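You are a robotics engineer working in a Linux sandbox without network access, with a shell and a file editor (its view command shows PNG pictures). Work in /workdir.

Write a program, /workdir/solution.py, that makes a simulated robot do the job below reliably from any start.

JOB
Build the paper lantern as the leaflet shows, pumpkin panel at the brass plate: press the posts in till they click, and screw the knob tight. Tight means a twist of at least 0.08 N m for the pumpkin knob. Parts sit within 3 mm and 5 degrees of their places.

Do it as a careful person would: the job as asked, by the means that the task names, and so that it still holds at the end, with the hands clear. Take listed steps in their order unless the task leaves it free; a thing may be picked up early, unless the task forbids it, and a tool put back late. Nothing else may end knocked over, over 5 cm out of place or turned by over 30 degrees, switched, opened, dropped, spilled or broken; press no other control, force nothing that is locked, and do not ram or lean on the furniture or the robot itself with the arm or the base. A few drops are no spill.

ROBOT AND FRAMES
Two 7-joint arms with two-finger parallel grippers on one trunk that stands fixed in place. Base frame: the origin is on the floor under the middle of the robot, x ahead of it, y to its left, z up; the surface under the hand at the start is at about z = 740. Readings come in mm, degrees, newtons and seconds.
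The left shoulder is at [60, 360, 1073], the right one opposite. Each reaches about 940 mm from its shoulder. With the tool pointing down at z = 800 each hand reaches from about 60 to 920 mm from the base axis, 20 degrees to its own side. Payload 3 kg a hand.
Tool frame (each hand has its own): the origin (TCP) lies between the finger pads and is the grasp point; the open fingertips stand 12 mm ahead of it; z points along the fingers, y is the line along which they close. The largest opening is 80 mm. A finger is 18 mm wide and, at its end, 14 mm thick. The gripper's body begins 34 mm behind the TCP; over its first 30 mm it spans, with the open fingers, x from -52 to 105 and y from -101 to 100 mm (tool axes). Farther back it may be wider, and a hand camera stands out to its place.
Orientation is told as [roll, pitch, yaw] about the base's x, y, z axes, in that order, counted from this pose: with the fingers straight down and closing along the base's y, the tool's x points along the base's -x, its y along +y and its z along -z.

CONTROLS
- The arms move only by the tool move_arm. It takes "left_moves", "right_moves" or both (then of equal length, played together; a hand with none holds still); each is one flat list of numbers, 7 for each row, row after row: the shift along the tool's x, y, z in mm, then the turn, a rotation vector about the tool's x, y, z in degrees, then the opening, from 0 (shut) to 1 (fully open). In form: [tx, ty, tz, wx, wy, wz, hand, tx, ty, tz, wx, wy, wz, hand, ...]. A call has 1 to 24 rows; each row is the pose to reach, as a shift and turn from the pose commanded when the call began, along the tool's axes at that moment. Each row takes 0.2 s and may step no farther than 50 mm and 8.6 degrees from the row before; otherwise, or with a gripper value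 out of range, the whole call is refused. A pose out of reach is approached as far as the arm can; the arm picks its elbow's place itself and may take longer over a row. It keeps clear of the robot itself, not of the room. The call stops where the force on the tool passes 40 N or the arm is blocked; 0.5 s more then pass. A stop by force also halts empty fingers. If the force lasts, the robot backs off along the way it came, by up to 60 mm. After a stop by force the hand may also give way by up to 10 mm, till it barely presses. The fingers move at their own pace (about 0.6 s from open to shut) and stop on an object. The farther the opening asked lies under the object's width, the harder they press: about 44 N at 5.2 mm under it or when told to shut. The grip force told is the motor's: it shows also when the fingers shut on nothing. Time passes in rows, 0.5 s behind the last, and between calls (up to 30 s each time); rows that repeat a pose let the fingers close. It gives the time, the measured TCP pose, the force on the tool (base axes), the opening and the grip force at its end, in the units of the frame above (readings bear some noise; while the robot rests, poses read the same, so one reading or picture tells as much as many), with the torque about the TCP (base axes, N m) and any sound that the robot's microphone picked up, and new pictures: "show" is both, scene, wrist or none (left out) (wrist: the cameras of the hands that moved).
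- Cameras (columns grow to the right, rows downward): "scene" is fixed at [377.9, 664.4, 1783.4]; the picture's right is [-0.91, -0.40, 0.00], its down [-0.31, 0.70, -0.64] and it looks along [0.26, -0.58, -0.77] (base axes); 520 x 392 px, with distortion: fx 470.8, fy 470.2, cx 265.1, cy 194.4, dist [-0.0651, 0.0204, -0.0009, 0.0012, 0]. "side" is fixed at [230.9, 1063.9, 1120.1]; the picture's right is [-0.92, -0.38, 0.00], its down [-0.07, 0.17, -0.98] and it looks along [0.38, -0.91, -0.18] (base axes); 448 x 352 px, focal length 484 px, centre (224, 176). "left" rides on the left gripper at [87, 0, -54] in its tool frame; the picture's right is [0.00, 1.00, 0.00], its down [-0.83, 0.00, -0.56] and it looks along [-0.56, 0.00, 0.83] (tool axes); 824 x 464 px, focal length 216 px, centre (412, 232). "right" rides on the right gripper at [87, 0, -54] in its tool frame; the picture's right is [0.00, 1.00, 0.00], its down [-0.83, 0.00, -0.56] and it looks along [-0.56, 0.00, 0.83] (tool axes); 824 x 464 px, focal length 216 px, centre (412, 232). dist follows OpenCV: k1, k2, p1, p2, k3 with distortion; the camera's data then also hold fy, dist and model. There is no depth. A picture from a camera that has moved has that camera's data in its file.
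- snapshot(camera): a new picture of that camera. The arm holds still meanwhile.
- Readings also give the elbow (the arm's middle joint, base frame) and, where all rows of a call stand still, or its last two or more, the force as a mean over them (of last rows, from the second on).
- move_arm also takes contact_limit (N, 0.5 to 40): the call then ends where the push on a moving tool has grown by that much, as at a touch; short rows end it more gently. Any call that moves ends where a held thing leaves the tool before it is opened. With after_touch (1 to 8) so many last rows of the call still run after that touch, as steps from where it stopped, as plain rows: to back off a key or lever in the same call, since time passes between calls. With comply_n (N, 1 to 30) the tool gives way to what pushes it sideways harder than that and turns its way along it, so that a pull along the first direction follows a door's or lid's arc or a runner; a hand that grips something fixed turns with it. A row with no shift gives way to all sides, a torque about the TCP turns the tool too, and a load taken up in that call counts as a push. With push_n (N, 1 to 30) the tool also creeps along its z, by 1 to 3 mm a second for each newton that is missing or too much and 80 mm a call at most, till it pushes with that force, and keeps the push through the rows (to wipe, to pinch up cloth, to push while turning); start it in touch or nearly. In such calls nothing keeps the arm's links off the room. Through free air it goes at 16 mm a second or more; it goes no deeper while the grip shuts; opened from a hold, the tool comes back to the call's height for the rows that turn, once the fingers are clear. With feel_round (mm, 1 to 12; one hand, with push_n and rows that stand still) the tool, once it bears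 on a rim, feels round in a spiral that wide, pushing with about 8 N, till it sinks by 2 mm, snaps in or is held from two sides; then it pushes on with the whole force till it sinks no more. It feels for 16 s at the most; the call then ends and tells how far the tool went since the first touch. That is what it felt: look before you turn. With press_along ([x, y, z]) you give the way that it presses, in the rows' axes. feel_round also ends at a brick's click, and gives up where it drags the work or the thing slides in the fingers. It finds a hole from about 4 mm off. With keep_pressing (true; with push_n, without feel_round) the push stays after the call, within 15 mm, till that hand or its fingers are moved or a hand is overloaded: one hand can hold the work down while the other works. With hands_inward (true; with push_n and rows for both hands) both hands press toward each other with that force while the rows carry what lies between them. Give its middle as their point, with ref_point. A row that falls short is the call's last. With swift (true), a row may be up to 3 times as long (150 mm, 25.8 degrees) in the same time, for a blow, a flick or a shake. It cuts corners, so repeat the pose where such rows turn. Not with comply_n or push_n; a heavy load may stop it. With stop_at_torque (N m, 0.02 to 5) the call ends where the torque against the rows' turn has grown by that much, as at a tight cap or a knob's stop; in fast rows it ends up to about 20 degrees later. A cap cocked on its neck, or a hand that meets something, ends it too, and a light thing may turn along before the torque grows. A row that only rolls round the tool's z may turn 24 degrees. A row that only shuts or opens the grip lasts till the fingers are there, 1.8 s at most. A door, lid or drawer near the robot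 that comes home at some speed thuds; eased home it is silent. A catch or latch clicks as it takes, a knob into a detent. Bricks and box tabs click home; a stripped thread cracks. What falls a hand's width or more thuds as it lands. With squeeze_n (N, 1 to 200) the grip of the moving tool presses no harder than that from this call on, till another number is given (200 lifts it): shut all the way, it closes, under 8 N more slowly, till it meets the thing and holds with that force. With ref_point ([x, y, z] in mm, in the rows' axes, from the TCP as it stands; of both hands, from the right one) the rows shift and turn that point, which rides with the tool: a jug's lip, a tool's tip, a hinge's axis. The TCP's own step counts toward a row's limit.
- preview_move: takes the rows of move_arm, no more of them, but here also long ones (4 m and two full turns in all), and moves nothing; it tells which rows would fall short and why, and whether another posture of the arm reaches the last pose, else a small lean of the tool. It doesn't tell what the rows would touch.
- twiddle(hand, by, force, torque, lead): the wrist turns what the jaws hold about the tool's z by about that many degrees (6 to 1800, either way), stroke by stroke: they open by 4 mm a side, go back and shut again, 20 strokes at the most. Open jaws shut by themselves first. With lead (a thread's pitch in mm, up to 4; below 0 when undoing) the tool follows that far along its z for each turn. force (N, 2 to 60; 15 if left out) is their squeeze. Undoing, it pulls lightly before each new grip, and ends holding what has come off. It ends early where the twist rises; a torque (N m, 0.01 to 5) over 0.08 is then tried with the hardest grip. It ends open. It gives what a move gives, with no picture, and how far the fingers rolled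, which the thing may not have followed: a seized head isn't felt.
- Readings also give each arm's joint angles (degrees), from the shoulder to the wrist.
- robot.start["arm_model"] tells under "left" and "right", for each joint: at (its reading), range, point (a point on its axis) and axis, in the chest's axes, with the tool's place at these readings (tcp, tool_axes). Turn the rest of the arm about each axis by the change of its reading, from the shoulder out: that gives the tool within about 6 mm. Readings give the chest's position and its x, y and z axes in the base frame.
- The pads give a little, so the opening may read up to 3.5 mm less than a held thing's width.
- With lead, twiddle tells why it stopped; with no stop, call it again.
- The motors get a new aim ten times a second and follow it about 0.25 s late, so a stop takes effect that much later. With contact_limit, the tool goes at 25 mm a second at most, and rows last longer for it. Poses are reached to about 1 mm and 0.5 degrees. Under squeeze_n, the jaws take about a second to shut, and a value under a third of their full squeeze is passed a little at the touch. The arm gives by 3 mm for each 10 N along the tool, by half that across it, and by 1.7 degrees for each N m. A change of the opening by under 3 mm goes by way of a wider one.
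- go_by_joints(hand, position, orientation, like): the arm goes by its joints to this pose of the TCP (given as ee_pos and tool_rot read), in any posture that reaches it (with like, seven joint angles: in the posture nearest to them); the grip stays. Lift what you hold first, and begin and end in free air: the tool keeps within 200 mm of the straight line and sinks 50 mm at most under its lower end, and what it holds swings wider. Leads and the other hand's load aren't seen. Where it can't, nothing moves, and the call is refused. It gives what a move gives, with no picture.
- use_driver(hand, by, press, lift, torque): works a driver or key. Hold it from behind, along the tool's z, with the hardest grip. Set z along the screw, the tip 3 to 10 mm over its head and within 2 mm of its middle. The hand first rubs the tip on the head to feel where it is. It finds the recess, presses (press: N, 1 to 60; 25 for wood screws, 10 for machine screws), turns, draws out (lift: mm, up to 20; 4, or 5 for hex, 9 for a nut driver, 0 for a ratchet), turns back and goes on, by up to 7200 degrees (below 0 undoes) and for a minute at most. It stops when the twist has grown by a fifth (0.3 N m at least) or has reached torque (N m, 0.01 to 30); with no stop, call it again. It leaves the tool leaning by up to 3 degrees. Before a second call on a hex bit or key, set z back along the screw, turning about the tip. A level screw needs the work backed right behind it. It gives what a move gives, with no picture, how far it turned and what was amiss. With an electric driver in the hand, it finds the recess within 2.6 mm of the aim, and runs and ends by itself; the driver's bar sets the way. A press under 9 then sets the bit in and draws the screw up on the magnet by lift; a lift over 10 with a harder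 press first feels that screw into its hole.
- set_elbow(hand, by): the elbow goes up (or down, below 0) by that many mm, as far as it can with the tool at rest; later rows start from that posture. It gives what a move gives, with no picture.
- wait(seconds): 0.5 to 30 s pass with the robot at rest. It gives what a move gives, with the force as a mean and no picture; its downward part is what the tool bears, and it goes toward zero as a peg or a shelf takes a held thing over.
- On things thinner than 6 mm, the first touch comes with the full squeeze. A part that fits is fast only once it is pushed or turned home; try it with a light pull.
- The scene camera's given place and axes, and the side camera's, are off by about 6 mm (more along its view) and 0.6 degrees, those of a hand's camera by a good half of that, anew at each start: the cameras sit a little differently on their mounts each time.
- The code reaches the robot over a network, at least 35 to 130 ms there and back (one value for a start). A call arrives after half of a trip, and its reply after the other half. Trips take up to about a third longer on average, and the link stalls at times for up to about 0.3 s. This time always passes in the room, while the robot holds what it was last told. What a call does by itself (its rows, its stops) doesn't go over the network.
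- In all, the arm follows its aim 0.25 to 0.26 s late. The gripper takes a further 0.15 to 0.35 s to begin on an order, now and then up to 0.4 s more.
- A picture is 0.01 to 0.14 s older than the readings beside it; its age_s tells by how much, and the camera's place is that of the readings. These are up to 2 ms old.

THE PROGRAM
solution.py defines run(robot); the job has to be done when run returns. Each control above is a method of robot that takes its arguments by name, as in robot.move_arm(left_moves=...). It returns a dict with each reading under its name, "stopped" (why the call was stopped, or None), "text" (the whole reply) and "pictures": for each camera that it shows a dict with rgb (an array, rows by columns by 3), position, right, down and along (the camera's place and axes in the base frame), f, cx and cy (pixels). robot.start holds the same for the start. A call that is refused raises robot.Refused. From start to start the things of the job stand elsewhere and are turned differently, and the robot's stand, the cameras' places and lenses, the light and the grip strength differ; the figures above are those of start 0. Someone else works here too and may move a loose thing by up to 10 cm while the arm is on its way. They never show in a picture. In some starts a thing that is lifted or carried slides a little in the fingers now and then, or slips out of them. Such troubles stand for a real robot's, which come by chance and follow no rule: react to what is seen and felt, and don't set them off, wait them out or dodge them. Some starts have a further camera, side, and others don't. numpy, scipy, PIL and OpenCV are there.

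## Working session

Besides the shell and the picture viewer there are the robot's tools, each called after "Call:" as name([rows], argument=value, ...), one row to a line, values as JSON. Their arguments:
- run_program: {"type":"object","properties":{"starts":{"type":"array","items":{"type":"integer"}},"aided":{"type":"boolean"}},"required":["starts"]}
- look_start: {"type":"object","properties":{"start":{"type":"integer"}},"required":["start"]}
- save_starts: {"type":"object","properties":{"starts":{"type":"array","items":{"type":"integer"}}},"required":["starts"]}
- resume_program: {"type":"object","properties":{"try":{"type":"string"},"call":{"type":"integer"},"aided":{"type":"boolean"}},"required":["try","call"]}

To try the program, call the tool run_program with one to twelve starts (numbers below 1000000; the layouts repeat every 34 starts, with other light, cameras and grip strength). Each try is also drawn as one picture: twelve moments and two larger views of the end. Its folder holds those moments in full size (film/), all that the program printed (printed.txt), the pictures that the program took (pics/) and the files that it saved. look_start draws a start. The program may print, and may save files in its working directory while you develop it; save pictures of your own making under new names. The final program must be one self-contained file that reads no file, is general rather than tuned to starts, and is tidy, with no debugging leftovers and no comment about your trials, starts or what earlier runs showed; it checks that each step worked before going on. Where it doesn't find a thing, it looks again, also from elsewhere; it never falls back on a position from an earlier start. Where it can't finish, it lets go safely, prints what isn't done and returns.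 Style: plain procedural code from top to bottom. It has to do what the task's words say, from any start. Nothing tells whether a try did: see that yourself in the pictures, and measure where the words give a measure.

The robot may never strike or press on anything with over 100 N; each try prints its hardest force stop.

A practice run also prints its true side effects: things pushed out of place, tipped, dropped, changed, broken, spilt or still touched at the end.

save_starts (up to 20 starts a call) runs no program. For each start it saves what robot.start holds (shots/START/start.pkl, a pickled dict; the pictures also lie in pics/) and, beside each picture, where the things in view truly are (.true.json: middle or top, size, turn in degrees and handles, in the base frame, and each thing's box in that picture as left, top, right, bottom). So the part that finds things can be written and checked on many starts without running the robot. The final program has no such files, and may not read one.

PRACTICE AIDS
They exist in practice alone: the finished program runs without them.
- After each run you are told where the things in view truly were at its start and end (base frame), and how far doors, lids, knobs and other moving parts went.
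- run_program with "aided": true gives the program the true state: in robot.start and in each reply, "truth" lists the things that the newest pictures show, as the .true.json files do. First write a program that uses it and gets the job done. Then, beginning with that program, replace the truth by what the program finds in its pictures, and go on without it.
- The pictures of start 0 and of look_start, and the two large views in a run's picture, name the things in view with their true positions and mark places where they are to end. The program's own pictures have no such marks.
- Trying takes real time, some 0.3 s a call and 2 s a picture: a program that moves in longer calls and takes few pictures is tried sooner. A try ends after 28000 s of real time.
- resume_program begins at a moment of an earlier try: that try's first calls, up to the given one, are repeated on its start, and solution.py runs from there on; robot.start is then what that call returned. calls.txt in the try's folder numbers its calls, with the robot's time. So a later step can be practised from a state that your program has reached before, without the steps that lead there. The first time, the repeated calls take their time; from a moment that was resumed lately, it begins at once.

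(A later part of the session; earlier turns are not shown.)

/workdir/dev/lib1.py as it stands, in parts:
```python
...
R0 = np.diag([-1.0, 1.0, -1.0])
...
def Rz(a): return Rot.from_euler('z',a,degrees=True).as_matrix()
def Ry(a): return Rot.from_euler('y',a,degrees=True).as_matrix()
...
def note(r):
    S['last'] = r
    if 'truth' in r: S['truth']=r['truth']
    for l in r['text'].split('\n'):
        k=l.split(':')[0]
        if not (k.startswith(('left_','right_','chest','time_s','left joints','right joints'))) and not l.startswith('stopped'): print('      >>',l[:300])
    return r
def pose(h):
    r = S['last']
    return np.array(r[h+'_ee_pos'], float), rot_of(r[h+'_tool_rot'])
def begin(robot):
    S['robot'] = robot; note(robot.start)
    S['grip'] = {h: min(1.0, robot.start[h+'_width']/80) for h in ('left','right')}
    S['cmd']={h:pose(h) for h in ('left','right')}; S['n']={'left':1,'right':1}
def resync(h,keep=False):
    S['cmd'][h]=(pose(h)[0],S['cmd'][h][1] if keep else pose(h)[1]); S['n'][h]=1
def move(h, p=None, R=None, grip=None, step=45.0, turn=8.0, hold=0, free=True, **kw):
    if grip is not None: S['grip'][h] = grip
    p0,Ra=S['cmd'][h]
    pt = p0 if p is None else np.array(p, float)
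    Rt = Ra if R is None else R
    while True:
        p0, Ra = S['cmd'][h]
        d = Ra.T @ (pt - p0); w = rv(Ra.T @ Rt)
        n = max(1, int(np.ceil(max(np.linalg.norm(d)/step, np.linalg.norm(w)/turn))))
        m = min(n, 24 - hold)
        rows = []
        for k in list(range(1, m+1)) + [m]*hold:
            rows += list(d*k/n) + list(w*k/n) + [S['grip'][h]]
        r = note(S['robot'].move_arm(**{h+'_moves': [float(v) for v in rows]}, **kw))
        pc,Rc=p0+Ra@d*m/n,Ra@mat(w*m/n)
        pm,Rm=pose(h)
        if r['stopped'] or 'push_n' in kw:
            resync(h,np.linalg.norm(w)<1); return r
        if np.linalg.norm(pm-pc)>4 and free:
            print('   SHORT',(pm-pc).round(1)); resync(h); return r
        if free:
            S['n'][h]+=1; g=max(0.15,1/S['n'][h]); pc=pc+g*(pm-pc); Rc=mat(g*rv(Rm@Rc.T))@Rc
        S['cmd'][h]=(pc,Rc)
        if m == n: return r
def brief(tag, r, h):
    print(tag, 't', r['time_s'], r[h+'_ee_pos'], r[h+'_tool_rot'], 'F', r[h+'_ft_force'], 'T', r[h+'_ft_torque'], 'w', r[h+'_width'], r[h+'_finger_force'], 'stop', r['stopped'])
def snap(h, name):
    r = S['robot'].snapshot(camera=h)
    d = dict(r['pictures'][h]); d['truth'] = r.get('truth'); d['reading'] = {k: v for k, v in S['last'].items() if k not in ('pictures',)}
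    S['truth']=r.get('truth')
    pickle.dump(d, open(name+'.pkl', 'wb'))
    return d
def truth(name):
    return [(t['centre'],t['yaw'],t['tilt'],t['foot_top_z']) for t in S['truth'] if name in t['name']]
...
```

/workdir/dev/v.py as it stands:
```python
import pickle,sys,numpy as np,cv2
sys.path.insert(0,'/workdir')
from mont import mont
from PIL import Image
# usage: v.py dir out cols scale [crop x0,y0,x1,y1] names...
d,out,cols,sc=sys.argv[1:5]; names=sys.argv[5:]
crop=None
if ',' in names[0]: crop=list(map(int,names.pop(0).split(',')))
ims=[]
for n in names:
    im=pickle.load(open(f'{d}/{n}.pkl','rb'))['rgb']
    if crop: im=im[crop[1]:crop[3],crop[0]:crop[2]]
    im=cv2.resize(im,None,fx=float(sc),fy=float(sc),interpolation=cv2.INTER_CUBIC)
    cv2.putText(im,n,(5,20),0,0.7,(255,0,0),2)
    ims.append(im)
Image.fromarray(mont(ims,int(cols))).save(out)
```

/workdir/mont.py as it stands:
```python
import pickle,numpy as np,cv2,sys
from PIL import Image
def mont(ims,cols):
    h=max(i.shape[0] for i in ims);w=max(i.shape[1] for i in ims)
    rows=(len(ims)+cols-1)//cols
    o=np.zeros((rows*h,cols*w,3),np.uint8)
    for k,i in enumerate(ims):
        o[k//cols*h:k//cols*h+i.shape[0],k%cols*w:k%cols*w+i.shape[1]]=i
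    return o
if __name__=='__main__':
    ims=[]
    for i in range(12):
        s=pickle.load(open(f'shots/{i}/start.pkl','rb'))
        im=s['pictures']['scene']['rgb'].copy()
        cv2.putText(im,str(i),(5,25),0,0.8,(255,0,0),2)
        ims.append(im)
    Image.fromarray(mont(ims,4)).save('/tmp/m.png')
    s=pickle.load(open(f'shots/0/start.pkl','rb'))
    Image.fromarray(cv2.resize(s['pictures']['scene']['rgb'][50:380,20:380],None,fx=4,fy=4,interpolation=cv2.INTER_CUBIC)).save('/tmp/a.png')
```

```bash
cd /workdir; cat > dev/e4.py <<'E'
def T(yaw,tilt=0): return Rz(yaw)@Ry(-tilt)@R0
def footpose(h):
    c,yaw,_,_=truth('foot')[0]; return np.array([c[0],c[1],762.]),yaw+90
def run(robot):
    begin(robot)
    h='right'
    move(h,[760,-20,900],T(0,12))
    r=move(h,[790,-5,810],T(0,12),grip=60/80)
    r=move(h,[790,-5,770],step=3,contact_limit=3); brief('touch',r,h)
    p=pose(h)[0]
    r=move(h,p+[0,0,1],grip=0,hold=5,squeeze_n=30)
    r=move(h,p+[-95,20,1],step=8,free=False); brief('drag',r,h)
    r=move(h,grip=60/80,hold=3); brief('open',r,h)
    r=move(h,[680,-5,900],T(0)); snap(h,'foot'); print(truth('foot'))
    move(h,[600,-300,1000],T(0))
    F,fy=footpose(h)
    h='left'
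    move(h,[600,240,1000],T(0),grip=0.5)
    for k,(y,(a,b)) in enumerate(zip((149,211,273,335),((1,-1),(1,1),(-1,-1),(-1,1)))):
        move(h,[690,y,920],T(0,8))
        r=move(h,[690,y,851],step=10)
        r=move(h,grip=0,hold=4,squeeze_n=60); brief('grip',r,h); snap(h,f'pg{k}')
        r=move(h,[690,y,880],step=5)
        hole=F+Rz(fy)@[47*a,47*b,0]
        move(h,[690,y,1000])
        move(h,hole+[0,0,238],T(fy,8))
        move(h,hole+[0,0,110],step=20); snap(h,f'over{k}')
        r=move(h,hole+[0,0,85],step=2,contact_limit=12); brief('down',r,h); print(truth('post'))
        r=move(h,grip=0.5,hold=3); brief('open',r,h)
        move(h,hole+[0,0,170]); snap(h,f'after{k}'); print(truth('foot'))
    move(h,[600,300,1000],T(0))
    h='right'; F,fy=footpose(h)
    move(h,[578,15,1000],T(0),grip=55/80); move(h,[578,15,860]); snap(h,'tea0')
    r=move(h,[578,15,760],step=10); brief('at',r,h)
    r=move(h,grip=0,hold=5,squeeze_n=30); brief('grip',r,h); snap(h,'tea1')
    move(h,[578,15,930]); move(h,F+[0,0,168],T(fy)); snap(h,'tea2'); print(truth('tea'))
    r=move(h,F+[0,0,10],step=5,contact_limit=4); brief('down',r,h); snap(h,'tea3'); snap('scene','tea3s');snap('side','tea3t'); print(truth('tea'))
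    r=move(h,grip=48/80,hold=3); brief('open',r,h)
    r=move(h,F+[0,0,170],step=10); snap(h,'tea4'); print(truth('tea'),truth('foot'))
    move(h,[600,-300,1000],T(0))
    for name,h,y,yaw,turn,tilt,off in (('acorn','right',-175,90,-90,12,0),('leaf','left',295,-90,180,0,0),('bat','right',-305,-90,90,0,0),('pumpkin l','left',165,-90,0,25,28)):
        F,fy=footpose(h)
        R=T(yaw,tilt); o=Rz(yaw)@[-off,0,0]
        move(h,[760,y,950],R,grip=25/80)
        move(h,np.array([845,y,885])+o); snap(h,name[:4]+'0')
        r=move(h,np.array([845,y,843])+o,step=8); brief('at',r,h)
        r=move(h,grip=0,hold=5,squeeze_n=60); brief('grip',r,h); snap(h,name[:4]+'1')
        move(h,np.array([845,y,875])+o,step=8); print(truth(name))
        move(h,np.array([780,y,990])+o)
        if turn==180: move(h,[700,200,1000],T(0))
        s=F+Rz(fy+turn)@[-47,0,0]+Rz(fy+turn)@o
        r=move(h,s+[0,0,228],T(yaw+turn+fy,tilt)); brief('over',r,h)
        r=move(h,s+[0,0,212]); snap(h,name[:4]+'2'); print(truth(name))
        r=move(h,s+[0,0,93],step=5,contact_limit=4); brief('down',r,h); snap(h,name[:4]+'3');print(truth(name))
        r=move(h,grip=16/80,hold=3); brief('open',r,h)
        r=move(h,s+[0,0,170],step=15); snap(h,name[:4]+'4'); print(truth(name),truth('foot'))
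        move(h,[600,300 if h=='left' else -300,1000],T(0))
    h='right'; F,fy=footpose(h)
    move(h,[734,-306,900],T(-30),grip=55/80); snap(h,'roof0')
    r=move(h,[734,-306,781],step=10); brief('at',r,h)
    r=move(h,grip=0,hold=5,squeeze_n=60); brief('grip',r,h); snap(h,'roof1')
    move(h,[734,-306,950]); move(h,F+[0,0,188],T(fy)); move(h,F+[0,0,160]); snap(h,'roof2'); print(truth('roof'))
    r=move(h,F+[0,0,130],step=2,contact_limit=6); brief('down',r,h); snap(h,'roof3'); print(truth('roof'))
    r=move(h,grip=55/80,hold=3); brief('open',r,h)
    r=move(h,F+[0,0,230],step=15); snap(h,'roof4'); print(truth('roof'),truth('foot'))
E
cat dev/lib1.py dev/e4.py > solution.py
```

```text
(no output)
```

Call:
run_program(starts=[0], aided=true)

```text
start 0: the program ran to its end; ended at 242 s after 164 calls; force stops 0; side effects: none; picture: runs/006_start0/film.png
truly, at the start (base frame, mm): battery tea light middle [578.0, 15.0, 759.0], turned 50.0 degrees; pumpkin lantern panel middle [845.0, 165.0, 800.0], turned -90.0 degrees; bat lantern panel middle [845.0, -305.0, 800.0], turned -90.0 degrees; leaf lantern panel middle [845.0, 295.0, 800.0], turned -90.0 degrees; acorn lantern panel middle [845.0, -175.0, 800.0], turned -90.0 degrees; lantern roof middle [734.0, -306.0, 771.0], turned 150.0 degrees; corner post middle [690.0, 335.0, 812.0], turned -90.0 degrees; corner post middle [690.0, 273.0, 812.0], turned -90.0 degrees; corner post middle [690.0, 211.0, 812.0], turned -90.0 degrees; corner post middle [690.0, 149.0, 812.0], turned -90.0 degrees; pumpkin knob middle [710.0, -111.0, 760.0], turned -132.0 degrees; lantern foot middle [790.0, -5.0, 757.0], turned -90.0 degrees; lantern project board middle [760.0, -5.0, 754.0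], turned -90.0 degrees
truly, at the end (base frame, mm): battery tea light middle [631.0, -166.0, 780.0], turned 51.0 degrees; pumpkin lantern panel middle [584.0, -167.0, 816.0], turned -89.0 degrees; bat lantern panel middle [611.0, -290.0, 747.0], turned 2.0 degrees; leaf lantern panel middle [631.0, -187.0, 814.0], turned 24.0 degrees; acorn lantern panel middle [636.0, -165.0, 802.0], turned 1.0 degrees; lantern roof middle [632.0, -166.0, 897.0], turned -178.0 degrees; corner post middle [583.0, -120.0, 816.0], turned -88.0 degrees; corner post middle [586.0, -214.0, 816.0], turned -89.0 degrees; corner post middle [677.0, -118.0, 816.0], turned -88.0 degrees; corner post middle [680.0, -212.0, 816.0], turned -89.0 degrees; pumpkin knob middle [677.0, -251.0, 760.0], turned -103.0 degrees; lantern foot middle [631.0, -166.0, 757.0], turned -88.0 degrees; lantern project board middle [760.0, -5.0, 754.0], turned -90.0 degrees
 -0.1, 1.1] F [0.5, 0.0, 0.2] T [-0.03, 0.01, 0.0] w 2.6 43.9 stop stopped in row 3 (right hand): the force on the tool changed by as much as was asked; the commanded pose now lies on the row's line, as far along as the tool got
[([631.0, -166.0, 780.0], 51.0, 0, [762.0, 799.0]), ([635.0, -214.0, 925.0], 1.0, 0, [871.0, 979.0])]
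open t 194.7 [633.8, -213.6, 970.0] [-0.1, -0.1, 1.1] F [-0.3, 0.4, 0.3] T [0.02, -0.02, -0.02] w 16.4 0.1 stop None
   SHORT [0.4 1.2 8. ]
[([631.0, -166.0, 780.0], 51.0, 0, [762.0, 799.0]), ([621.0, -213.0, 910.0], 1.0, 20, [845.0, 975.0])] [([632.0, -166.0, 757.0], -89.0, 0, [746.0, 768.0])]
   SHORT [-1.9 -0.3 -6.9]
at t 203.8 [843.4, 193.7, 843.4] [-0.3, -25.2, -89.9] F [0.1, 1.3, -0.1] T [-0.01, 0.01, 0.01] w 25.3 0.1 stop None
grip t 206.0 [844.3, 194.6, 843.3] [0.0, -25.2, -90.0] F [1.6, -1.2, 0.0] T [-0.04, -0.16, -0.01] w 2.2 43.7 stop None
[([844.0, 164.0, 831.0], -90.0, 0, [777.0, 885.0])]
over t 212.4 [585.8, -138.2, 988.0] [-0.1, -24.7, -88.1] F [0.0, 0.1, -1.0] T [0.0, 0.0, 0.02] w 2.2 44.2 stop None
[([585.0, -168.0, 929.0], -88.0, 0, [875.0, 984.0])]
down t 218.5 [584.0, -139.1, 870.4] [-0.2, -24.8, -87.8] F [0.0, 0.2, 1.3] T [-0.04, 0.0, -0.05] w 2.2 43.5 stop stopped in row 23 (left hand): the force on the tool changed by as much as was asked; the commanded pose now lies on the row's line, as far along as the tool got
[([585.0, -168.0, 827.0], -88.0, 1, [772.0, 881.0])]
open t 220.2 [584.0, -139.2, 870.3] [-0.2, -24.7, -87.8] F [1.0, -0.4, -0.1] T [-0.01, -0.02, 0.0] w 16.7 0.0 stop None
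[([584.0, -167.0, 816.0], -89.0, 0, [762.0, 870.0])] [([631.0, -166.0, 757.0], -88.0, 0, [746.0, 768.0])]
at t 229.8 [733.8, -305.2, 782.1] [-0.3, -0.1, -29.8] F [1.2, -0.9, -0.2] T [0.0, 0.04, 0.02] w 55.5 0.1 stop None
grip t 232.0 [733.7, -305.2, 781.8] [-0.3, -0.1, -29.8] F [0.0, -0.4, 0.9] T [-0.06, 0.0, -0.03] w 33.7 44.5 stop None
[([632.0, -166.0, 913.0], -178.0, 0, [887.0, 939.0])]
down t 238.5 [631.2, -164.9, 907.6] [-0.4, -0.1, 1.8] F [0.5, -0.3, 0.3] T [0.02, 0.0, -0.01] w 33.7 44.1 stop stopped in row 11 (right hand): the force on the tool changed by as much as was asked; the commanded pose now lies on the row's line, as far along as the tool got
[([632.0, -165.0, 897.0], -178.0, 0, [872.0, 923.0])]
open t 240.3 [631.7, -165.9, 907.4] [0.1, 0.1, 1.8] F [-0.4, 0.0, 1.4] T [-0.02, 0.0, -0.04] w 54.8 0.0 stop None
[([632.0, -166.0, 897.0], -178.0, 0, [872.0, 923.0])] [([631.0, -166.0, 757.0], -88.0, 0, [746.0, 768.0])]
```

```bash
cd /workdir; head -80 runs/006_start0/printed.txt | sed 's/stopped in row/row/; s/the force on the tool changed.*/contact/' | cut -c1-240
```

```text
   SHORT [ 1.2 -2.   3.6]
touch t 7.2 [789.8, -4.9, 775.8] [0.0, -12.2, -0.2] F [0.5, 0.4, -0.2] T [0.0, 0.0, 0.0] w 60.1 0.0 stop row 13 (right hand): contact
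drag t 12.8 [694.7, 15.5, 776.5] [0.0, -12.2, -0.2] F [1.7, -1.5, 2.6] T [0.0, -0.05, 0.05] w 46.1 28.2 stop None
open t 14.5 [694.5, 15.6, 775.9] [0.0, -12.2, -0.1] F [0.2, -0.5, 0.8] T [0.0, 0.03, 0.06] w 60.3 0.2 stop None
[([695.0, 16.0, 757.0], -90.0, 0, [746.0, 768.0])]
grip t 27.6 [689.1, 149.2, 851.7] [0.1, -7.9, 0.2] F [-0.5, -0.1, 0.5] T [0.02, -0.01, -0.02] w 17.7 43.8 stop None
      >> heard: snap
down t 38.8 [741.3, -31.4, 856.0] [0.0, -8.2, -0.2] F [-0.9, 0.1, 1.6] T [0.06, 0.06, -0.02] w 17.7 44.3 stop row 13 (left hand): contact
[([690.0, 335.0, 812.0], -90.0, 0, [748.0, 876.0]), ([690.0, 273.0, 812.0], -90.0, 0, [748.0, 876.0]), ([690.0, 211.0, 812.0], -90.0, 0, [748.0, 876.0]), ([742.0, -31.0, 816.0], -90.0, 0, [752.0, 880.0])]
open t 40.6 [741.3, -31.4, 856.0] [0.0, -8.2, -0.2] F [0.4, -0.2, 0.4] T [0.02, -0.02, 0.01] w 39.9 0.0 stop None
[([695.0, 16.0, 757.0], -90.0, 0, [746.0, 768.0])]
grip t 47.6 [690.1, 210.8, 850.4] [-0.2, -7.7, -0.2] F [-0.3, 0.3, -0.3] T [0.0, 0.03, -0.01] w 17.6 43.8 stop None
      >> heard: snap
down t 57.5 [742.7, 63.0, 854.3] [-0.1, -7.9, -0.1] F [0.1, 0.0, 0.5] T [-0.02, 0.05, 0.01] w 17.6 43.7 stop row 13 (left hand): contact
[([690.0, 335.0, 812.0], -90.0, 0, [748.0, 876.0]), ([690.0, 273.0, 812.0], -90.0, 0, [748.0, 876.0]), ([743.0, 63.0, 816.0], -90.0, 0, [752.0, 880.0]), ([743.0, -31.0, 816.0], -90.0, 0, [752.0, 880.0])]
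open t 59.3 [742.6, 63.2, 854.0] [0.0, -7.9, -0.1] F [0.4, 0.9, -0.3] T [-0.02, 0.0, 0.01] w 40.0 0.0 stop None
[([696.0, 16.0, 757.0], -90.0, 0, [746.0, 768.0])]
grip t 65.8 [690.2, 272.5, 850.9] [0.1, -8.0, 0.3] F [-0.7, -0.5, 1.1] T [-0.02, -0.03, 0.06] w 17.4 44.4 stop None
      >> heard: snap
down t 76.0 [648.4, -31.0, 854.7] [0.0, -8.1, 0.0] F [0.7, 0.1, 1.0] T [-0.07, 0.02, 0.01] w 17.4 44.5 stop row 13 (left hand): contact
[([690.0, 335.0, 812.0], -90.0, 0, [748.0, 876.0]), ([648.0, -31.0, 816.0], -90.0, 0, [752.0, 880.0]), ([742.0, 63.0, 816.0], -90.0, 0, [752.0, 880.0]), ([742.0, -31.0, 816.0], -90.0, 0, [752.0, 880.0])]
open t 77.7 [648.4, -31.0, 854.7] [0.1, -8.0, 0.0] F [-0.3, -0.2, 0.1] T [-0.05, 0.03, 0.02] w 39.7 0.0 stop None
[([695.0, 16.0, 757.0], -90.0, 0, [746.0, 768.0])]
grip t 85.0 [689.7, 333.9, 851.5] [0.1, -8.0, 0.0] F [0.0, -0.3, 0.2] T [-0.01, 0.0, 0.02] w 17.5 44.0 stop None
      >> heard: snap
down t 95.2 [647.7, 62.7, 855.3] [-0.2, -8.1, 0.1] F [-0.3, 1.5, 1.6] T [0.0, 0.01, 0.01] w 17.5 43.9 stop row 13 (left hand): contact
[([648.0, 63.0, 816.0], -90.0, 0, [752.0, 880.0]), ([648.0, -31.0, 816.0], -90.0, 0, [752.0, 880.0]), ([742.0, 63.0, 816.0], -90.0, 0, [752.0, 880.0]), ([742.0, -31.0, 816.0], -90.0, 0, [752.0, 880.0])]
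open t 97.0 [647.7, 62.7, 855.3] [-0.2, -8.0, 0.1] F [0.2, 0.2, 0.2] T [0.0, 0.05, 0.0] w 39.7 0.0 stop None
[([695.0, 16.0, 757.0], -90.0, 0, [746.0, 768.0])]
at t 106.6 [578.6, 16.6, 759.7] [0.2, 0.1, -0.2] F [-0.8, -0.4, -0.1] T [-0.01, -0.03, -0.01] w 55.2 0.0 stop None
grip t 110.0 [578.4, 16.3, 759.5] [0.2, 0.1, -0.2] F [-0.2, -0.4, -0.6] T [-0.01, 0.02, -0.02] w 36.3 23.7 stop None
[([695.0, 16.0, 928.0], 49.0, 1, [909.0, 947.0])]
down t 120.1 [696.6, 15.9, 781.3] [0.1, 0.1, -0.2] F [1.1, 0.5, -0.1] T [0.0, 0.03, -0.01] w 36.3 23.8 stop row 8 (right hand): contact
[([696.0, 16.0, 781.0], 49.0, 1, [762.0, 800.0])]
open t 122.0 [696.1, 16.2, 781.2] [-0.3, -0.1, -0.2] F [-0.2, 0.4, 0.2] T [0.02, -0.01, -0.01] w 48.2 0.1 stop None
[([696.0, 17.0, 780.0], 49.0, 0, [762.0, 799.0])] [([695.0, 16.0, 757.0], -90.0, 0, [746.0, 768.0])]
at t 134.2 [845.4, -173.1, 842.7] [0.1, -12.0, 90.2] F [-0.8, 0.1, -0.2] T [0.03, 0.02, 0.03] w 25.1 0.0 stop None
grip t 136.1 [845.5, -173.1, 842.4] [0.1, -12.0, 90.2] F [0.6, -0.7, 0.3] T [-0.06, 0.0, 0.01] w 2.3 44.3 stop None
[([845.0, -176.0, 832.0], -90.0, 0, [778.0, 886.0])]
over t 142.7 [695.3, 64.3, 989.8] [-0.1, -12.0, 0.3] F [-0.3, 0.8, -0.8] T [0.03, 0.01, 0.02] w 2.3 44.4 stop None
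[([692.0, 63.0, 934.0], -180.0, 0, [880.0, 988.0])]
down t 145.6 [695.0, 63.0, 966.9] [0.0, -12.0, 0.3] F [0.7, -0.5, 0.6] T [-0.03, -0.03, 0.04] w 2.3 44.3 stop row 4 (right hand): contact
[([693.0, 63.0, 925.0], -180.0, 0, [871.0, 979.0])]
open t 147.2 [693.9, 62.6, 967.1] [0.0, -12.0, 0.3] F [0.0, 0.0, 0.6] T [0.01, -0.03, -0.01] w 16.4 0.0 stop None
   SHORT [0.  1.3 8.8]
[([707.0, 64.0, 909.0], 180.0, 21, [844.0, 974.0])] [([695.0, 16.0, 757.0], -90.0, 0, [746.0, 768.0])]
   SHORT [-1.  -2.8 -6.4]
at t 158.3 [846.9, 295.0, 843.6] [0.1, 0.1, -90.0] F [-0.2, -0.2, 0.1] T [0.02, -0.04, -0.03] w 24.9 0.1 stop None
grip t 160.5 [846.5, 294.9, 843.9] [-0.1, 0.2, -90.0] F [-1.6, 0.2, 0.0] T [-0.03, 0.17, 0.0] w 2.6 44.2 stop None
[([847.0, 295.0, 833.0], -90.0, 0, [779.0, 887.0]), ([1050.0, 6.0, 873.0], -95.0, 0, [740.0, 1005.0])]
      >> left hand out of reach, approached as far as the arm can: row 11 (row 11: the arm would meet the other arm; short by 4.0 mm and 1.0 degrees)
   SHORT [ 2.9 34.7  3.2]
over t 169.0 [681.9, -130.5, 993.2] [-0.4, 0.2, 82.3] F [-0.7, 0.3, -0.3] T [0.0, -0.02, 0.03] w 2.5 44.8 stop None
      >> left hand out of reach, approached as far as the arm can: row 1 (row 1: the arm would meet the other arm; short by 41.0 mm and 0.0 degrees)
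   SHORT [ 2.9 35.5 18.7]
[([682.0, -129.0, 949.0], 82.0, 0, [895.0, 1003.0]), ([1050.0, 6.0, 873.0], -95.0, 0, [740.0, 1005.0])]
      >> left hand out of reach, approached as far as the arm can: row 1 (row 1: the arm would meet the other arm; short by 5.0 mm and 0.0 degrees)
   SHORT [  2.4  29.5 113.1]
down t 170.6 [681.9, -129.6, 991.8] [-0.4, 0.1, 82.4] F [0.7, 0.5, 0.7] T [-0.01, -0.02, 0.04] w 2.5 44.1 stop None
[([682.0, -129.0, 948.0], 82.0, 0, [894.0, 1002.0]), ([1050.0, 6.0, 873.0], -95.0, 0, [740.0, 1005.0])]
open t 172.4 [681.9, -129.6, 991.8] [-0.4, 0.1, 82.4] F [0.5, -0.4, 0.2] T [0.0, 0.0, 0.01] w 16.4 0.1 stop None
      >> left hand out of reach, approached as far as the arm can: row 1 (row 1: the arm would meet the other arm; short by 14.0 mm and 0.0 degrees)
   SHORT [ 2.9 35.6 59.8]
[([630.0, -191.0, 815.0], 31.0, 136, [762.0, 868.0]), ([1050.0, 6.0, 873.0], -95.0, 0, [740.0, 1005.0])] [([632.0, -166.0, 757.0], -89.0, 0, [746.0, 768.0])]
at t 183.3 [844.7, -304.3, 844.5] [0.0, -0.2, -90.0] F [0.1, 0.1, -0.4] T [0.01, 0.01, -0.01] w 25.0 0.1 stop None
grip t 185.4 [844.7, -304.3, 844.4] [0.0, -0.2, -90.0] F [0.3, 0.0, 0.0] T [0.0, 0.05, 0.01] w 2.6 44.1 stop None
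[([631.0, -166.0, 780.0], 51.0, 0, [762.0, 799.0]), ([845.0, -306.0, 831.0], -90.0, 0, [777.0, 885.0])]
over t 191.0 [632.9, -214.6, 989.3] [-0.1, -0.2, 0.7] F [-0.4, -1.1, -1.0] T [0.01, 0.01, 0.0] w 2.6 43.6 stop None
[([631.0, -166.0, 780.0], 51.0, 0, [762.0, 799.0]), ([635.0, -215.0, 929.0], 1.0, 0, [875.0, 983.0])]
down t 192.9 [633.7, -213.7, 969.8] [-0.1, -0.1, 1.1] F [0.5, 0.0, 0.2] T [-0.03, 0.01, 0.0] w 2.6 43.9 stop row 3 (right hand): contact
[([631.0, -166.0, 780.0], 51.0, 0, [762.0, 799.0]), ([635.0, -214.0, 925.0], 1.0, 0, [871.0, 979.0])]
open t 194.7 [633.8, -213.6, 970.0] [-0.1, -0.1, 1.1] F [-0.3, 0.4, 0.3] T [0.02, -0.02, -0.02] w 16.4 0.1 stop None
   SHORT [0.4 1.2 8. ]
[([631.0, -166.0, 780.0], 51.0, 0, [762.0, 799.0]), ([621.0, -213.0, 910.0], 1.0, 20, [845.0, 975.0])] [([632.0, -166.0, 757.0], -89.0, 0, [746.0, 768.0])]
   SHORT [-1.9 -0.3 -6.9]
at t 203.8 [843.4, 193.7, 843.4] [-0.3, -25.2, -89.9] F [0.1, 1.3, -0.1] T [-0.01, 0.01, 0.01] w 25.3 0.1 stop None
grip t 206.0 [844.3, 194.6, 843.3] [0.0, -25.2, -90.0] F [1.6, -1.2, 0.0] T [-0.04, -0.16, -0.01] w 2.2 43.7 stop None
[([844.0, 164.0, 831.0], -90.0, 0, [777.0, 885.0])]
over t 212.4 [585.8, -138.2, 988.0] [-0.1, -24.7, -88.1] F [0.0, 0.1, -1.0] T [0.0, 0.0, 0.02] w 2.2 44.2 stop None
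[([585.0, -168.0, 929.0], -88.0, 0, [875.0, 984.0])]
```

View /workdir/runs/006_start0/film.png

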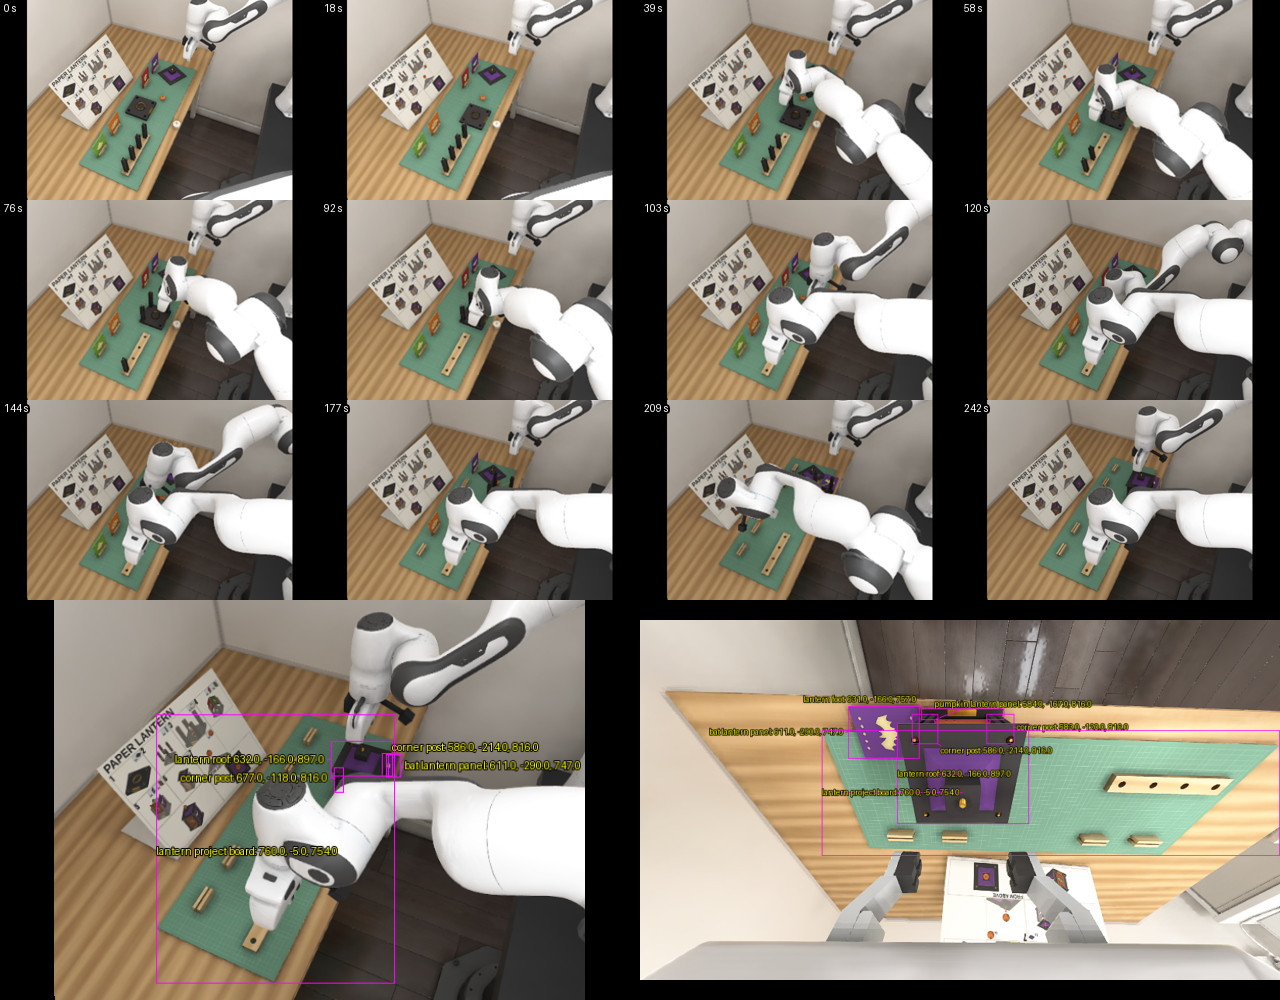

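```bash
cd /workdir; awk '$2>122 && $2<134' runs/006_start0/calls.txt; python3 - <<'E'
s=open('dev/lib1.py').read()
s=s.replace("""        if np.linalg.norm(pm-pc)>4 and free:
            print('   SHORT',(pm-pc).round(1)); resync(h); return r
        if free:""","""        if 'out of reach' in r['text']:
            resync(h); return r
        if np.linalg.norm(pm-pc)>2 and free: print('   OFF',(pm-pc).round(1))
        if free and np.linalg.norm(pm-pc)<2.5:""")
s+='''
def T(yaw,tilt=0): return Rz(yaw)@Ry(-tilt)@R0
def footpose(h):
    c,yaw,_,_=truth('foot')[0]; return np.array([c[0],c[1],762.]),yaw+90
'''
open('dev/lib1.py','w').write(s)
E
cat > dev/e5.py <<'E'
def run(robot):
    begin(robot)
    h='right'; snap(h,'s'); F,fy=footpose(h)
    move(h,[734,-306,950],T(-30),grip=55/80); move(h,[734,-306,860]); snap(h,'roof0')
    r=move(h,[734,-306,781],step=10); brief('at',r,h)
    r=move(h,grip=0,hold=5,squeeze_n=60); brief('grip',r,h); snap(h,'roof1')
    move(h,[734,-306,950]); move(h,F+[0,0,188],T(fy)); move(h,F+[0,0,160]); snap(h,'roof2'); print(truth('roof'))
    r=move(h,F+[0,0,130],step=2,contact_limit=6); brief('down',r,h); snap(h,'roof3'); print(truth('roof'))
    r=move(h,grip=55/80,hold=3); brief('open',r,h)
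    r=move(h,F+[0,0,210],step=15); snap(h,'roof4'); print(truth('roof'),truth('foot'))
    K=np.array([710,-111,761.])
    move(h,K+[0,0,210],T(90),grip=50/80); move(h,K+[0,0,60],step=20); snap(h,'knob0')
    r=move(h,K,step=10); brief('at',r,h)
    r=move(h,grip=0,hold=5,squeeze_n=30); brief('grip',r,h); snap(h,'knob1'); print(truth('knob'))
    c=np.array(truth('roof')[0][0]); c[2]=0
    move(h,K+[0,0,200],step=20); r=move(h,c+[0,0,960],T(90)); r=move(h,c+[0,0,945]); snap(h,'knob2'); brief('over',r,h); print(truth('knob'))
    r=move(h,c+[0,0,925],step=2,contact_limit=3); brief('down',r,h); snap(h,'knob3'); print(truth('knob'))
    for k in range(8):
        rows=[]
        for i in range(1,4): rows+=[0,0,0,0,0,i*7.0,0]
        r=note(robot.move_arm(right_moves=rows,push_n=4)); brief('turn',r,h); print(truth('knob'),truth('foot'))
    for k in range(8):
        r=note(robot.twiddle(hand=h,by=360,force=20,torque=0.12,lead=1.25)); brief('tw',r,h); snap(h,f'tw{k}'); print(truth('knob'),truth('foot'),truth('roof'))
        print({k:v for k,v in r.items() if not k.startswith(('left','right','chest','text','pictures','truth'))})
E
cat dev/lib1.py dev/e5.py > solution.py
```

```text
79 125.8 s move_arm
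80 125.9 s snapshot
81 128.1 s move_arm
82 131.0 s move_arm
83 132.3 s move_arm
84 132.4 s snapshot
```

Call:
resume_program(try="runs/006_start0", call=81, aided=true)

```text
start 0: the program ran to its end; ended at 377 s after 52 calls; force stops 1, the hardest at 40 N; side effects: none; picture: runs/007_start0/film.png
truly, at the start (base frame, mm): battery tea light middle [578.0, 15.0, 759.0], turned 50.0 degrees; pumpkin lantern panel middle [845.0, 165.0, 800.0], turned -90.0 degrees; bat lantern panel middle [845.0, -305.0, 800.0], turned -90.0 degrees; leaf lantern panel middle [845.0, 295.0, 800.0], turned -90.0 degrees; acorn lantern panel middle [845.0, -175.0, 800.0], turned -90.0 degrees; lantern roof middle [734.0, -306.0, 771.0], turned 150.0 degrees; corner post middle [690.0, 335.0, 812.0], turned -90.0 degrees; corner post middle [690.0, 273.0, 812.0], turned -90.0 degrees; corner post middle [690.0, 211.0, 812.0], turned -90.0 degrees; corner post middle [690.0, 149.0, 812.0], turned -90.0 degrees; pumpkin knob middle [710.0, -111.0, 760.0], turned -132.0 degrees; lantern foot middle [790.0, -5.0, 757.0], turned -90.0 degrees; lantern project board middle [760.0, -5.0, 754.0], turned -90.0 degrees
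truly, at the end (base frame, mm): battery tea light middle [695.0, 14.0, 780.0], turned 22.0 degrees; pumpkin lantern panel middle [845.0, 165.0, 800.0], turned -90.0 degrees; bat lantern panel middle [845.0, -305.0, 800.0], turned -90.0 degrees; leaf lantern panel middle [845.0, 295.0, 800.0], turned -90.0 degrees; acorn lantern panel middle [845.0, -175.0, 800.0], turned -90.0 degrees; lantern roof middle [695.0, 14.0, 897.0], turned 154.0 degrees; corner post middle [674.0, 77.0, 816.0], turned -117.0 degrees; corner post middle [632.0, -7.0, 816.0], turned -117.0 degrees; corner post middle [758.0, 35.0, 816.0], turned -117.0 degrees; corner post middle [716.0, -49.0, 816.0], turned -117.0 degrees; pumpkin knob middle [695.0, 14.0, 928.0], turned -171.0 degrees; lantern foot middle [695.0, 14.0, 757.0], turned -117.0 degrees; lantern project board middle [760.0, -5.0, 754.0], turned -90.0 degrees; lantern leaflet middle [1050.0, 6.0, 873.0], turned -95.0 degrees
.01, 0.02] w 42.7 0.0 stop None
[([694.0, 14.0, 930.0], 58.0, 0, [916.0, 944.0])] [([695.0, 14.0, 757.0], -91.0, 0, [746.0, 768.0])] [([694.0, 14.0, 897.0], 179.0, 0, [872.0, 923.0])]
{'stopped': None, 'time_s': 285.4, 'stops so far': '1, the hardest at 40 N', 'fingers rolled': 360.0, 'strokes': 3}
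      >> stops so far: 1, the hardest at 40 N
      >> fingers rolled: 360.0
      >> strokes: 3
tw t 315.1 [694.0, 14.2, 932.2] [-0.1, 0.0, -79.1] F [-0.1, 0.0, 0.3] T [-0.01, -0.01, 0.01] w 42.7 0.0 stop None
[([694.0, 13.0, 929.0], 59.0, 0, [915.0, 943.0])] [([695.0, 14.0, 757.0], -91.0, 0, [746.0, 768.0])] [([694.0, 13.0, 897.0], 179.0, 0, [872.0, 923.0])]
{'stopped': None, 'time_s': 315.1, 'stops so far': '1, the hardest at 40 N', 'fingers rolled': 360.0, 'strokes': 3}
      >> stops so far: 1, the hardest at 40 N
      >> fingers rolled: 185.0
      >> strokes: 4
tw t 350.1 [693.9, 14.0, 931.6] [0.1, -0.3, 75.4] F [0.2, -0.3, -0.8] T [-0.02, 0.02, 0.0] w 43.0 0.1 stop the twist at the wrist rose to the torque asked for
[([694.0, 14.0, 928.0], -150.0, 0, [914.0, 942.0])] [([694.0, 14.0, 757.0], -98.0, 0, [746.0, 768.0])] [([694.0, 14.0, 897.0], 173.0, 0, [872.0, 923.0])]
{'stopped': 'the twist at the wrist rose to the torque asked for', 'time_s': 350.1, 'stops so far': '1, the hardest at 40 N', 'fingers rolled': 185.0, 'strokes': 4}
      >> stops so far: 1, the hardest at 40 N
      >> fingers rolled: 2.0
      >> strokes: 2
tw t 363.7 [694.1, 14.0, 931.5] [0.0, -0.4, 65.2] F [0.4, -0.4, 0.5] T [0.05, -0.01, -0.01] w 42.4 0.0 stop the twist at the wrist rose to the torque asked for
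[([694.0, 14.0, 928.0], -161.0, 0, [914.0, 942.0])] [([694.0, 14.0, 757.0], -108.0, 0, [746.0, 768.0])] [([694.0, 14.0, 897.0], 164.0, 0, [872.0, 923.0])]
{'stopped': 'the twist at the wrist rose to the torque asked for', 'time_s': 363.7, 'stops so far': '1, the hardest at 40 N', 'fingers rolled': 2.0, 'strokes': 2}
      >> stops so far: 1, the hardest at 40 N
      >> fingers rolled: 2.0
      >> strokes: 2
tw t 376.7 [694.6, 13.6, 931.7] [0.0, -0.4, 55.2] F [-0.6, 0.5, -0.9] T [-0.01, 0.0, -0.03] w 42.4 0.1 stop the twist at the wrist rose to the torque asked for
[([695.0, 14.0, 928.0], -171.0, 0, [914.0, 942.0])] [([695.0, 14.0, 757.0], -117.0, 0, [746.0, 768.0])] [([695.0, 14.0, 897.0], 154.0, 0, [872.0, 923.0])]
{'stopped': 'the twist at the wrist rose to the torque asked for', 'time_s': 376.7, 'stops so far': '1, the hardest at 40 N', 'fingers rolled': 2.0, 'strokes': 2}
```

```bash
cd /workdir; cat runs/007_start0/printed.txt | grep -v "^{\|stops so far" | sed 's/stopped in row/row/; s/the force on the tool changed.*/contact/' | cut -c1-230 | head -52; python3 dev/v.py runs/007_start0 /tmp/a.png 3 1.5 200,120,624,420 roof1 roof2 roof4 knob1 knob2 tw5
```

```text
at t 129.7 [734.6, -305.6, 782.4] [0.0, 0.1, -29.8] F [-0.1, -0.1, 0.2] T [-0.01, 0.0, -0.02] w 55.0 0.0 stop None
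grip t 131.8 [734.0, -305.2, 782.0] [-0.2, 0.2, -29.8] F [-0.2, 0.2, 0.0] T [-0.06, 0.04, -0.02] w 33.9 43.9 stop None
   OFF [-1.   1.6 -0.9]
[([695.0, 15.0, 912.0], 180.0, 0, [886.0, 938.0])]
down t 139.0 [694.3, 14.5, 908.0] [-0.2, 0.0, 0.0] F [0.7, 0.0, -0.2] T [-0.01, 0.06, 0.05] w 33.9 44.6 stop row 11 (right hand): contact
[([695.0, 15.0, 898.0], 180.0, 0, [872.0, 923.0])]
open t 140.8 [694.3, 14.6, 908.1] [-0.2, 0.0, 0.0] F [-0.3, -0.4, 0.2] T [-0.03, 0.0, -0.01] w 54.5 0.1 stop None
[([695.0, 15.0, 897.0], -180.0, 0, [872.0, 923.0])] [([695.0, 15.0, 757.0], -90.0, 0, [746.0, 768.0])]
at t 149.5 [710.2, -112.2, 762.0] [-0.2, 0.0, 90.0] F [0.9, 1.0, 0.3] T [0.0, -0.01, -0.01] w 49.8 0.0 stop None
grip t 152.7 [710.2, -112.2, 761.8] [-0.2, 0.0, 90.0] F [-0.6, -0.7, 0.4] T [0.01, -0.01, 0.03] w 27.7 26.1 stop None
[([710.0, -111.0, 760.0], -132.0, 0, [746.0, 774.0])]
   OFF [ 1.   0.9 -1.5]
over t 157.3 [694.4, 16.0, 944.3] [-0.1, 0.0, 90.0] F [0.2, -0.6, -0.7] T [-0.04, 0.01, -0.02] w 27.7 26.0 stop None
[([694.0, 17.0, 943.0], -132.0, 0, [929.0, 957.0])]
down t 159.2 [695.0, 15.0, 938.2] [-0.2, 0.1, 90.0] F [-0.5, -0.1, 0.4] T [-0.03, 0.0, -0.04] w 27.7 25.9 stop row 6 (right hand): contact
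[([695.0, 16.0, 937.0], -132.0, 0, [922.0, 951.0])]
turn t 160.6 [695.0, 15.5, 935.6] [-0.2, 0.0, 69.0] F [0.3, -0.7, 0.3] T [0.0, 0.0, -0.01] w 27.6 25.8 stop None
[([695.0, 16.0, 934.0], -153.0, 0, [920.0, 948.0])] [([695.0, 15.0, 757.0], -90.0, 0, [746.0, 768.0])]
turn t 161.8 [694.8, 15.6, 935.5] [-0.2, 0.0, 47.9] F [-1.0, 1.3, 4.0] T [-0.04, 0.02, 0.02] w 27.6 26.0 stop None
[([695.0, 16.0, 934.0], -174.0, 0, [920.0, 948.0])] [([695.0, 15.0, 757.0], -90.0, 0, [746.0, 768.0])]
turn t 162.9 [694.9, 15.4, 935.4] [-0.2, -0.1, 27.0] F [-0.1, 0.1, 2.3] T [-0.06, 0.03, -0.01] w 27.6 25.9 stop None
[([696.0, 16.0, 934.0], 165.0, 0, [920.0, 948.0])] [([695.0, 15.0, 757.0], -90.0, 0, [746.0, 768.0])]
turn t 164.1 [694.9, 15.7, 935.4] [-0.2, -0.1, 5.9] F [-1.0, 0.0, 4.3] T [-0.01, 0.06, 0.02] w 27.6 26.0 stop None
[([696.0, 16.0, 934.0], 144.0, 0, [920.0, 948.0])] [([695.0, 15.0, 757.0], -90.0, 0, [746.0, 768.0])]
turn t 165.2 [695.2, 15.6, 935.3] [-0.2, -0.1, -15.3] F [-0.3, 0.3, 2.3] T [-0.06, 0.02, 0.03] w 27.6 25.8 stop None
[([696.0, 15.0, 934.0], 123.0, 0, [920.0, 948.0])] [([695.0, 15.0, 757.0], -90.0, 0, [746.0, 768.0])]
turn t 166.4 [695.0, 15.4, 935.2] [-0.2, -0.1, -35.8] F [-0.5, -0.3, 4.9] T [-0.07, 0.09, -0.02] w 27.6 26.5 stop None
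[([696.0, 15.0, 934.0], 102.0, 0, [920.0, 948.0])] [([695.0, 15.0, 757.0], -90.0, 0, [746.0, 768.0])]
turn t 167.5 [695.1, 15.6, 935.2] [-0.1, -0.1, -56.9] F [1.3, -0.1, 3.8] T [-0.06, 0.09, 0.0] w 27.6 26.2 stop None
[([695.0, 15.0, 934.0], 81.0, 0, [920.0, 948.0])] [([695.0, 15.0, 757.0], -90.0, 0, [746.0, 768.0])]
turn t 168.7 [694.9, 15.5, 935.1] [-0.1, 0.0, -78.2] F [1.8, 1.6, 2.9] T [-0.03, 0.02, -0.03] w 27.6 25.7 stop None
[([695.0, 15.0, 934.0], 60.0, 0, [920.0, 948.0])] [([695.0, 15.0, 757.0], -90.0, 0, [746.0, 768.0])]
      >> fingers rolled: 360.0
      >> strokes: 3
tw t 197.3 [694.1, 16.3, 933.4] [0.0, -0.1, -78.4] F [-0.5, -1.3, 0.1] T [0.0, -0.04, -0.01] w 42.6 0.1 stop None
[([694.0, 15.0, 933.0], 59.0, 0, [919.0, 947.0])] [([696.0, 15.0, 757.0], -90.0, 0, [746.0, 768.0])] [([694.0, 15.0, 897.0], 180.0, 0, [872.0, 923.0])]
      >> fingers rolled: 360.0
      >> strokes: 3
tw t 226.7 [693.3, 14.7, 933.0] [0.3, 0.1, -78.7] F [0.1, 0.3, 0.5] T [-0.03, -0.01, 0.0] w 43.5 0.1 stop None
[([694.0, 15.0, 932.0], 59.0, 0, [918.0, 946.0])] [([695.0, 15.0, 757.0], -90.0, 0, [746.0, 768.0])] [([694.0, 15.0, 897.0], 180.0, 0, [872.0, 923.0])]
      >> fingers rolled: 360.0
      >> strokes: 3
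tw t 256.3 [693.7, 13.2, 932.7] [0.3, 0.1, -78.8] F [1.0, 0.2, 1.1] T [0.06, -0.03, 0.03] w 42.7 0.0 stop None
[([694.0, 14.0, 931.0], 59.0, 0, [917.0, 945.0])] [([695.0, 14.0, 757.0], -91.0, 0, [746.0, 768.0])] [([694.0, 14.0, 897.0], 179.0, 0, [872.0, 923.0])]
      >> fingers rolled: 360.0
      >> strokes: 3
tw t 285.4 [693.9, 13.5, 932.7] [0.3, 0.1, -79.1] F [0.1, 0.6, -1.4] T [0.01, 0.01, 0.02] w 42.7 0.0 stop None
[([694.0, 14.0, 930.0], 58.0, 0, [916.0, 944.0])] [([695.0, 14.0, 757.0], -91.0, 0, [746.0, 768.0])] [([694.0, 14.0, 897.0], 179.0, 0, [872.0, 923.0])]
      >> fingers rolled: 360.0
      >> strokes: 3
tw t 315.1 [694.0, 14.2, 932.2] [-0.1, 0.0, -79.1] F [-0.1, 0.0, 0.3] T [-0.01, -0.01, 0.01] w 42.7 0.0 stop None
[([694.0, 13.0, 929.0], 59.0, 0, [915.0, 943.0])] [([695.0, 14.0, 757.0], -91.0, 0, [746.0, 768.0])] [([694.0, 13.0, 897.0], 179.0, 0, [872.0, 923.0])]
```

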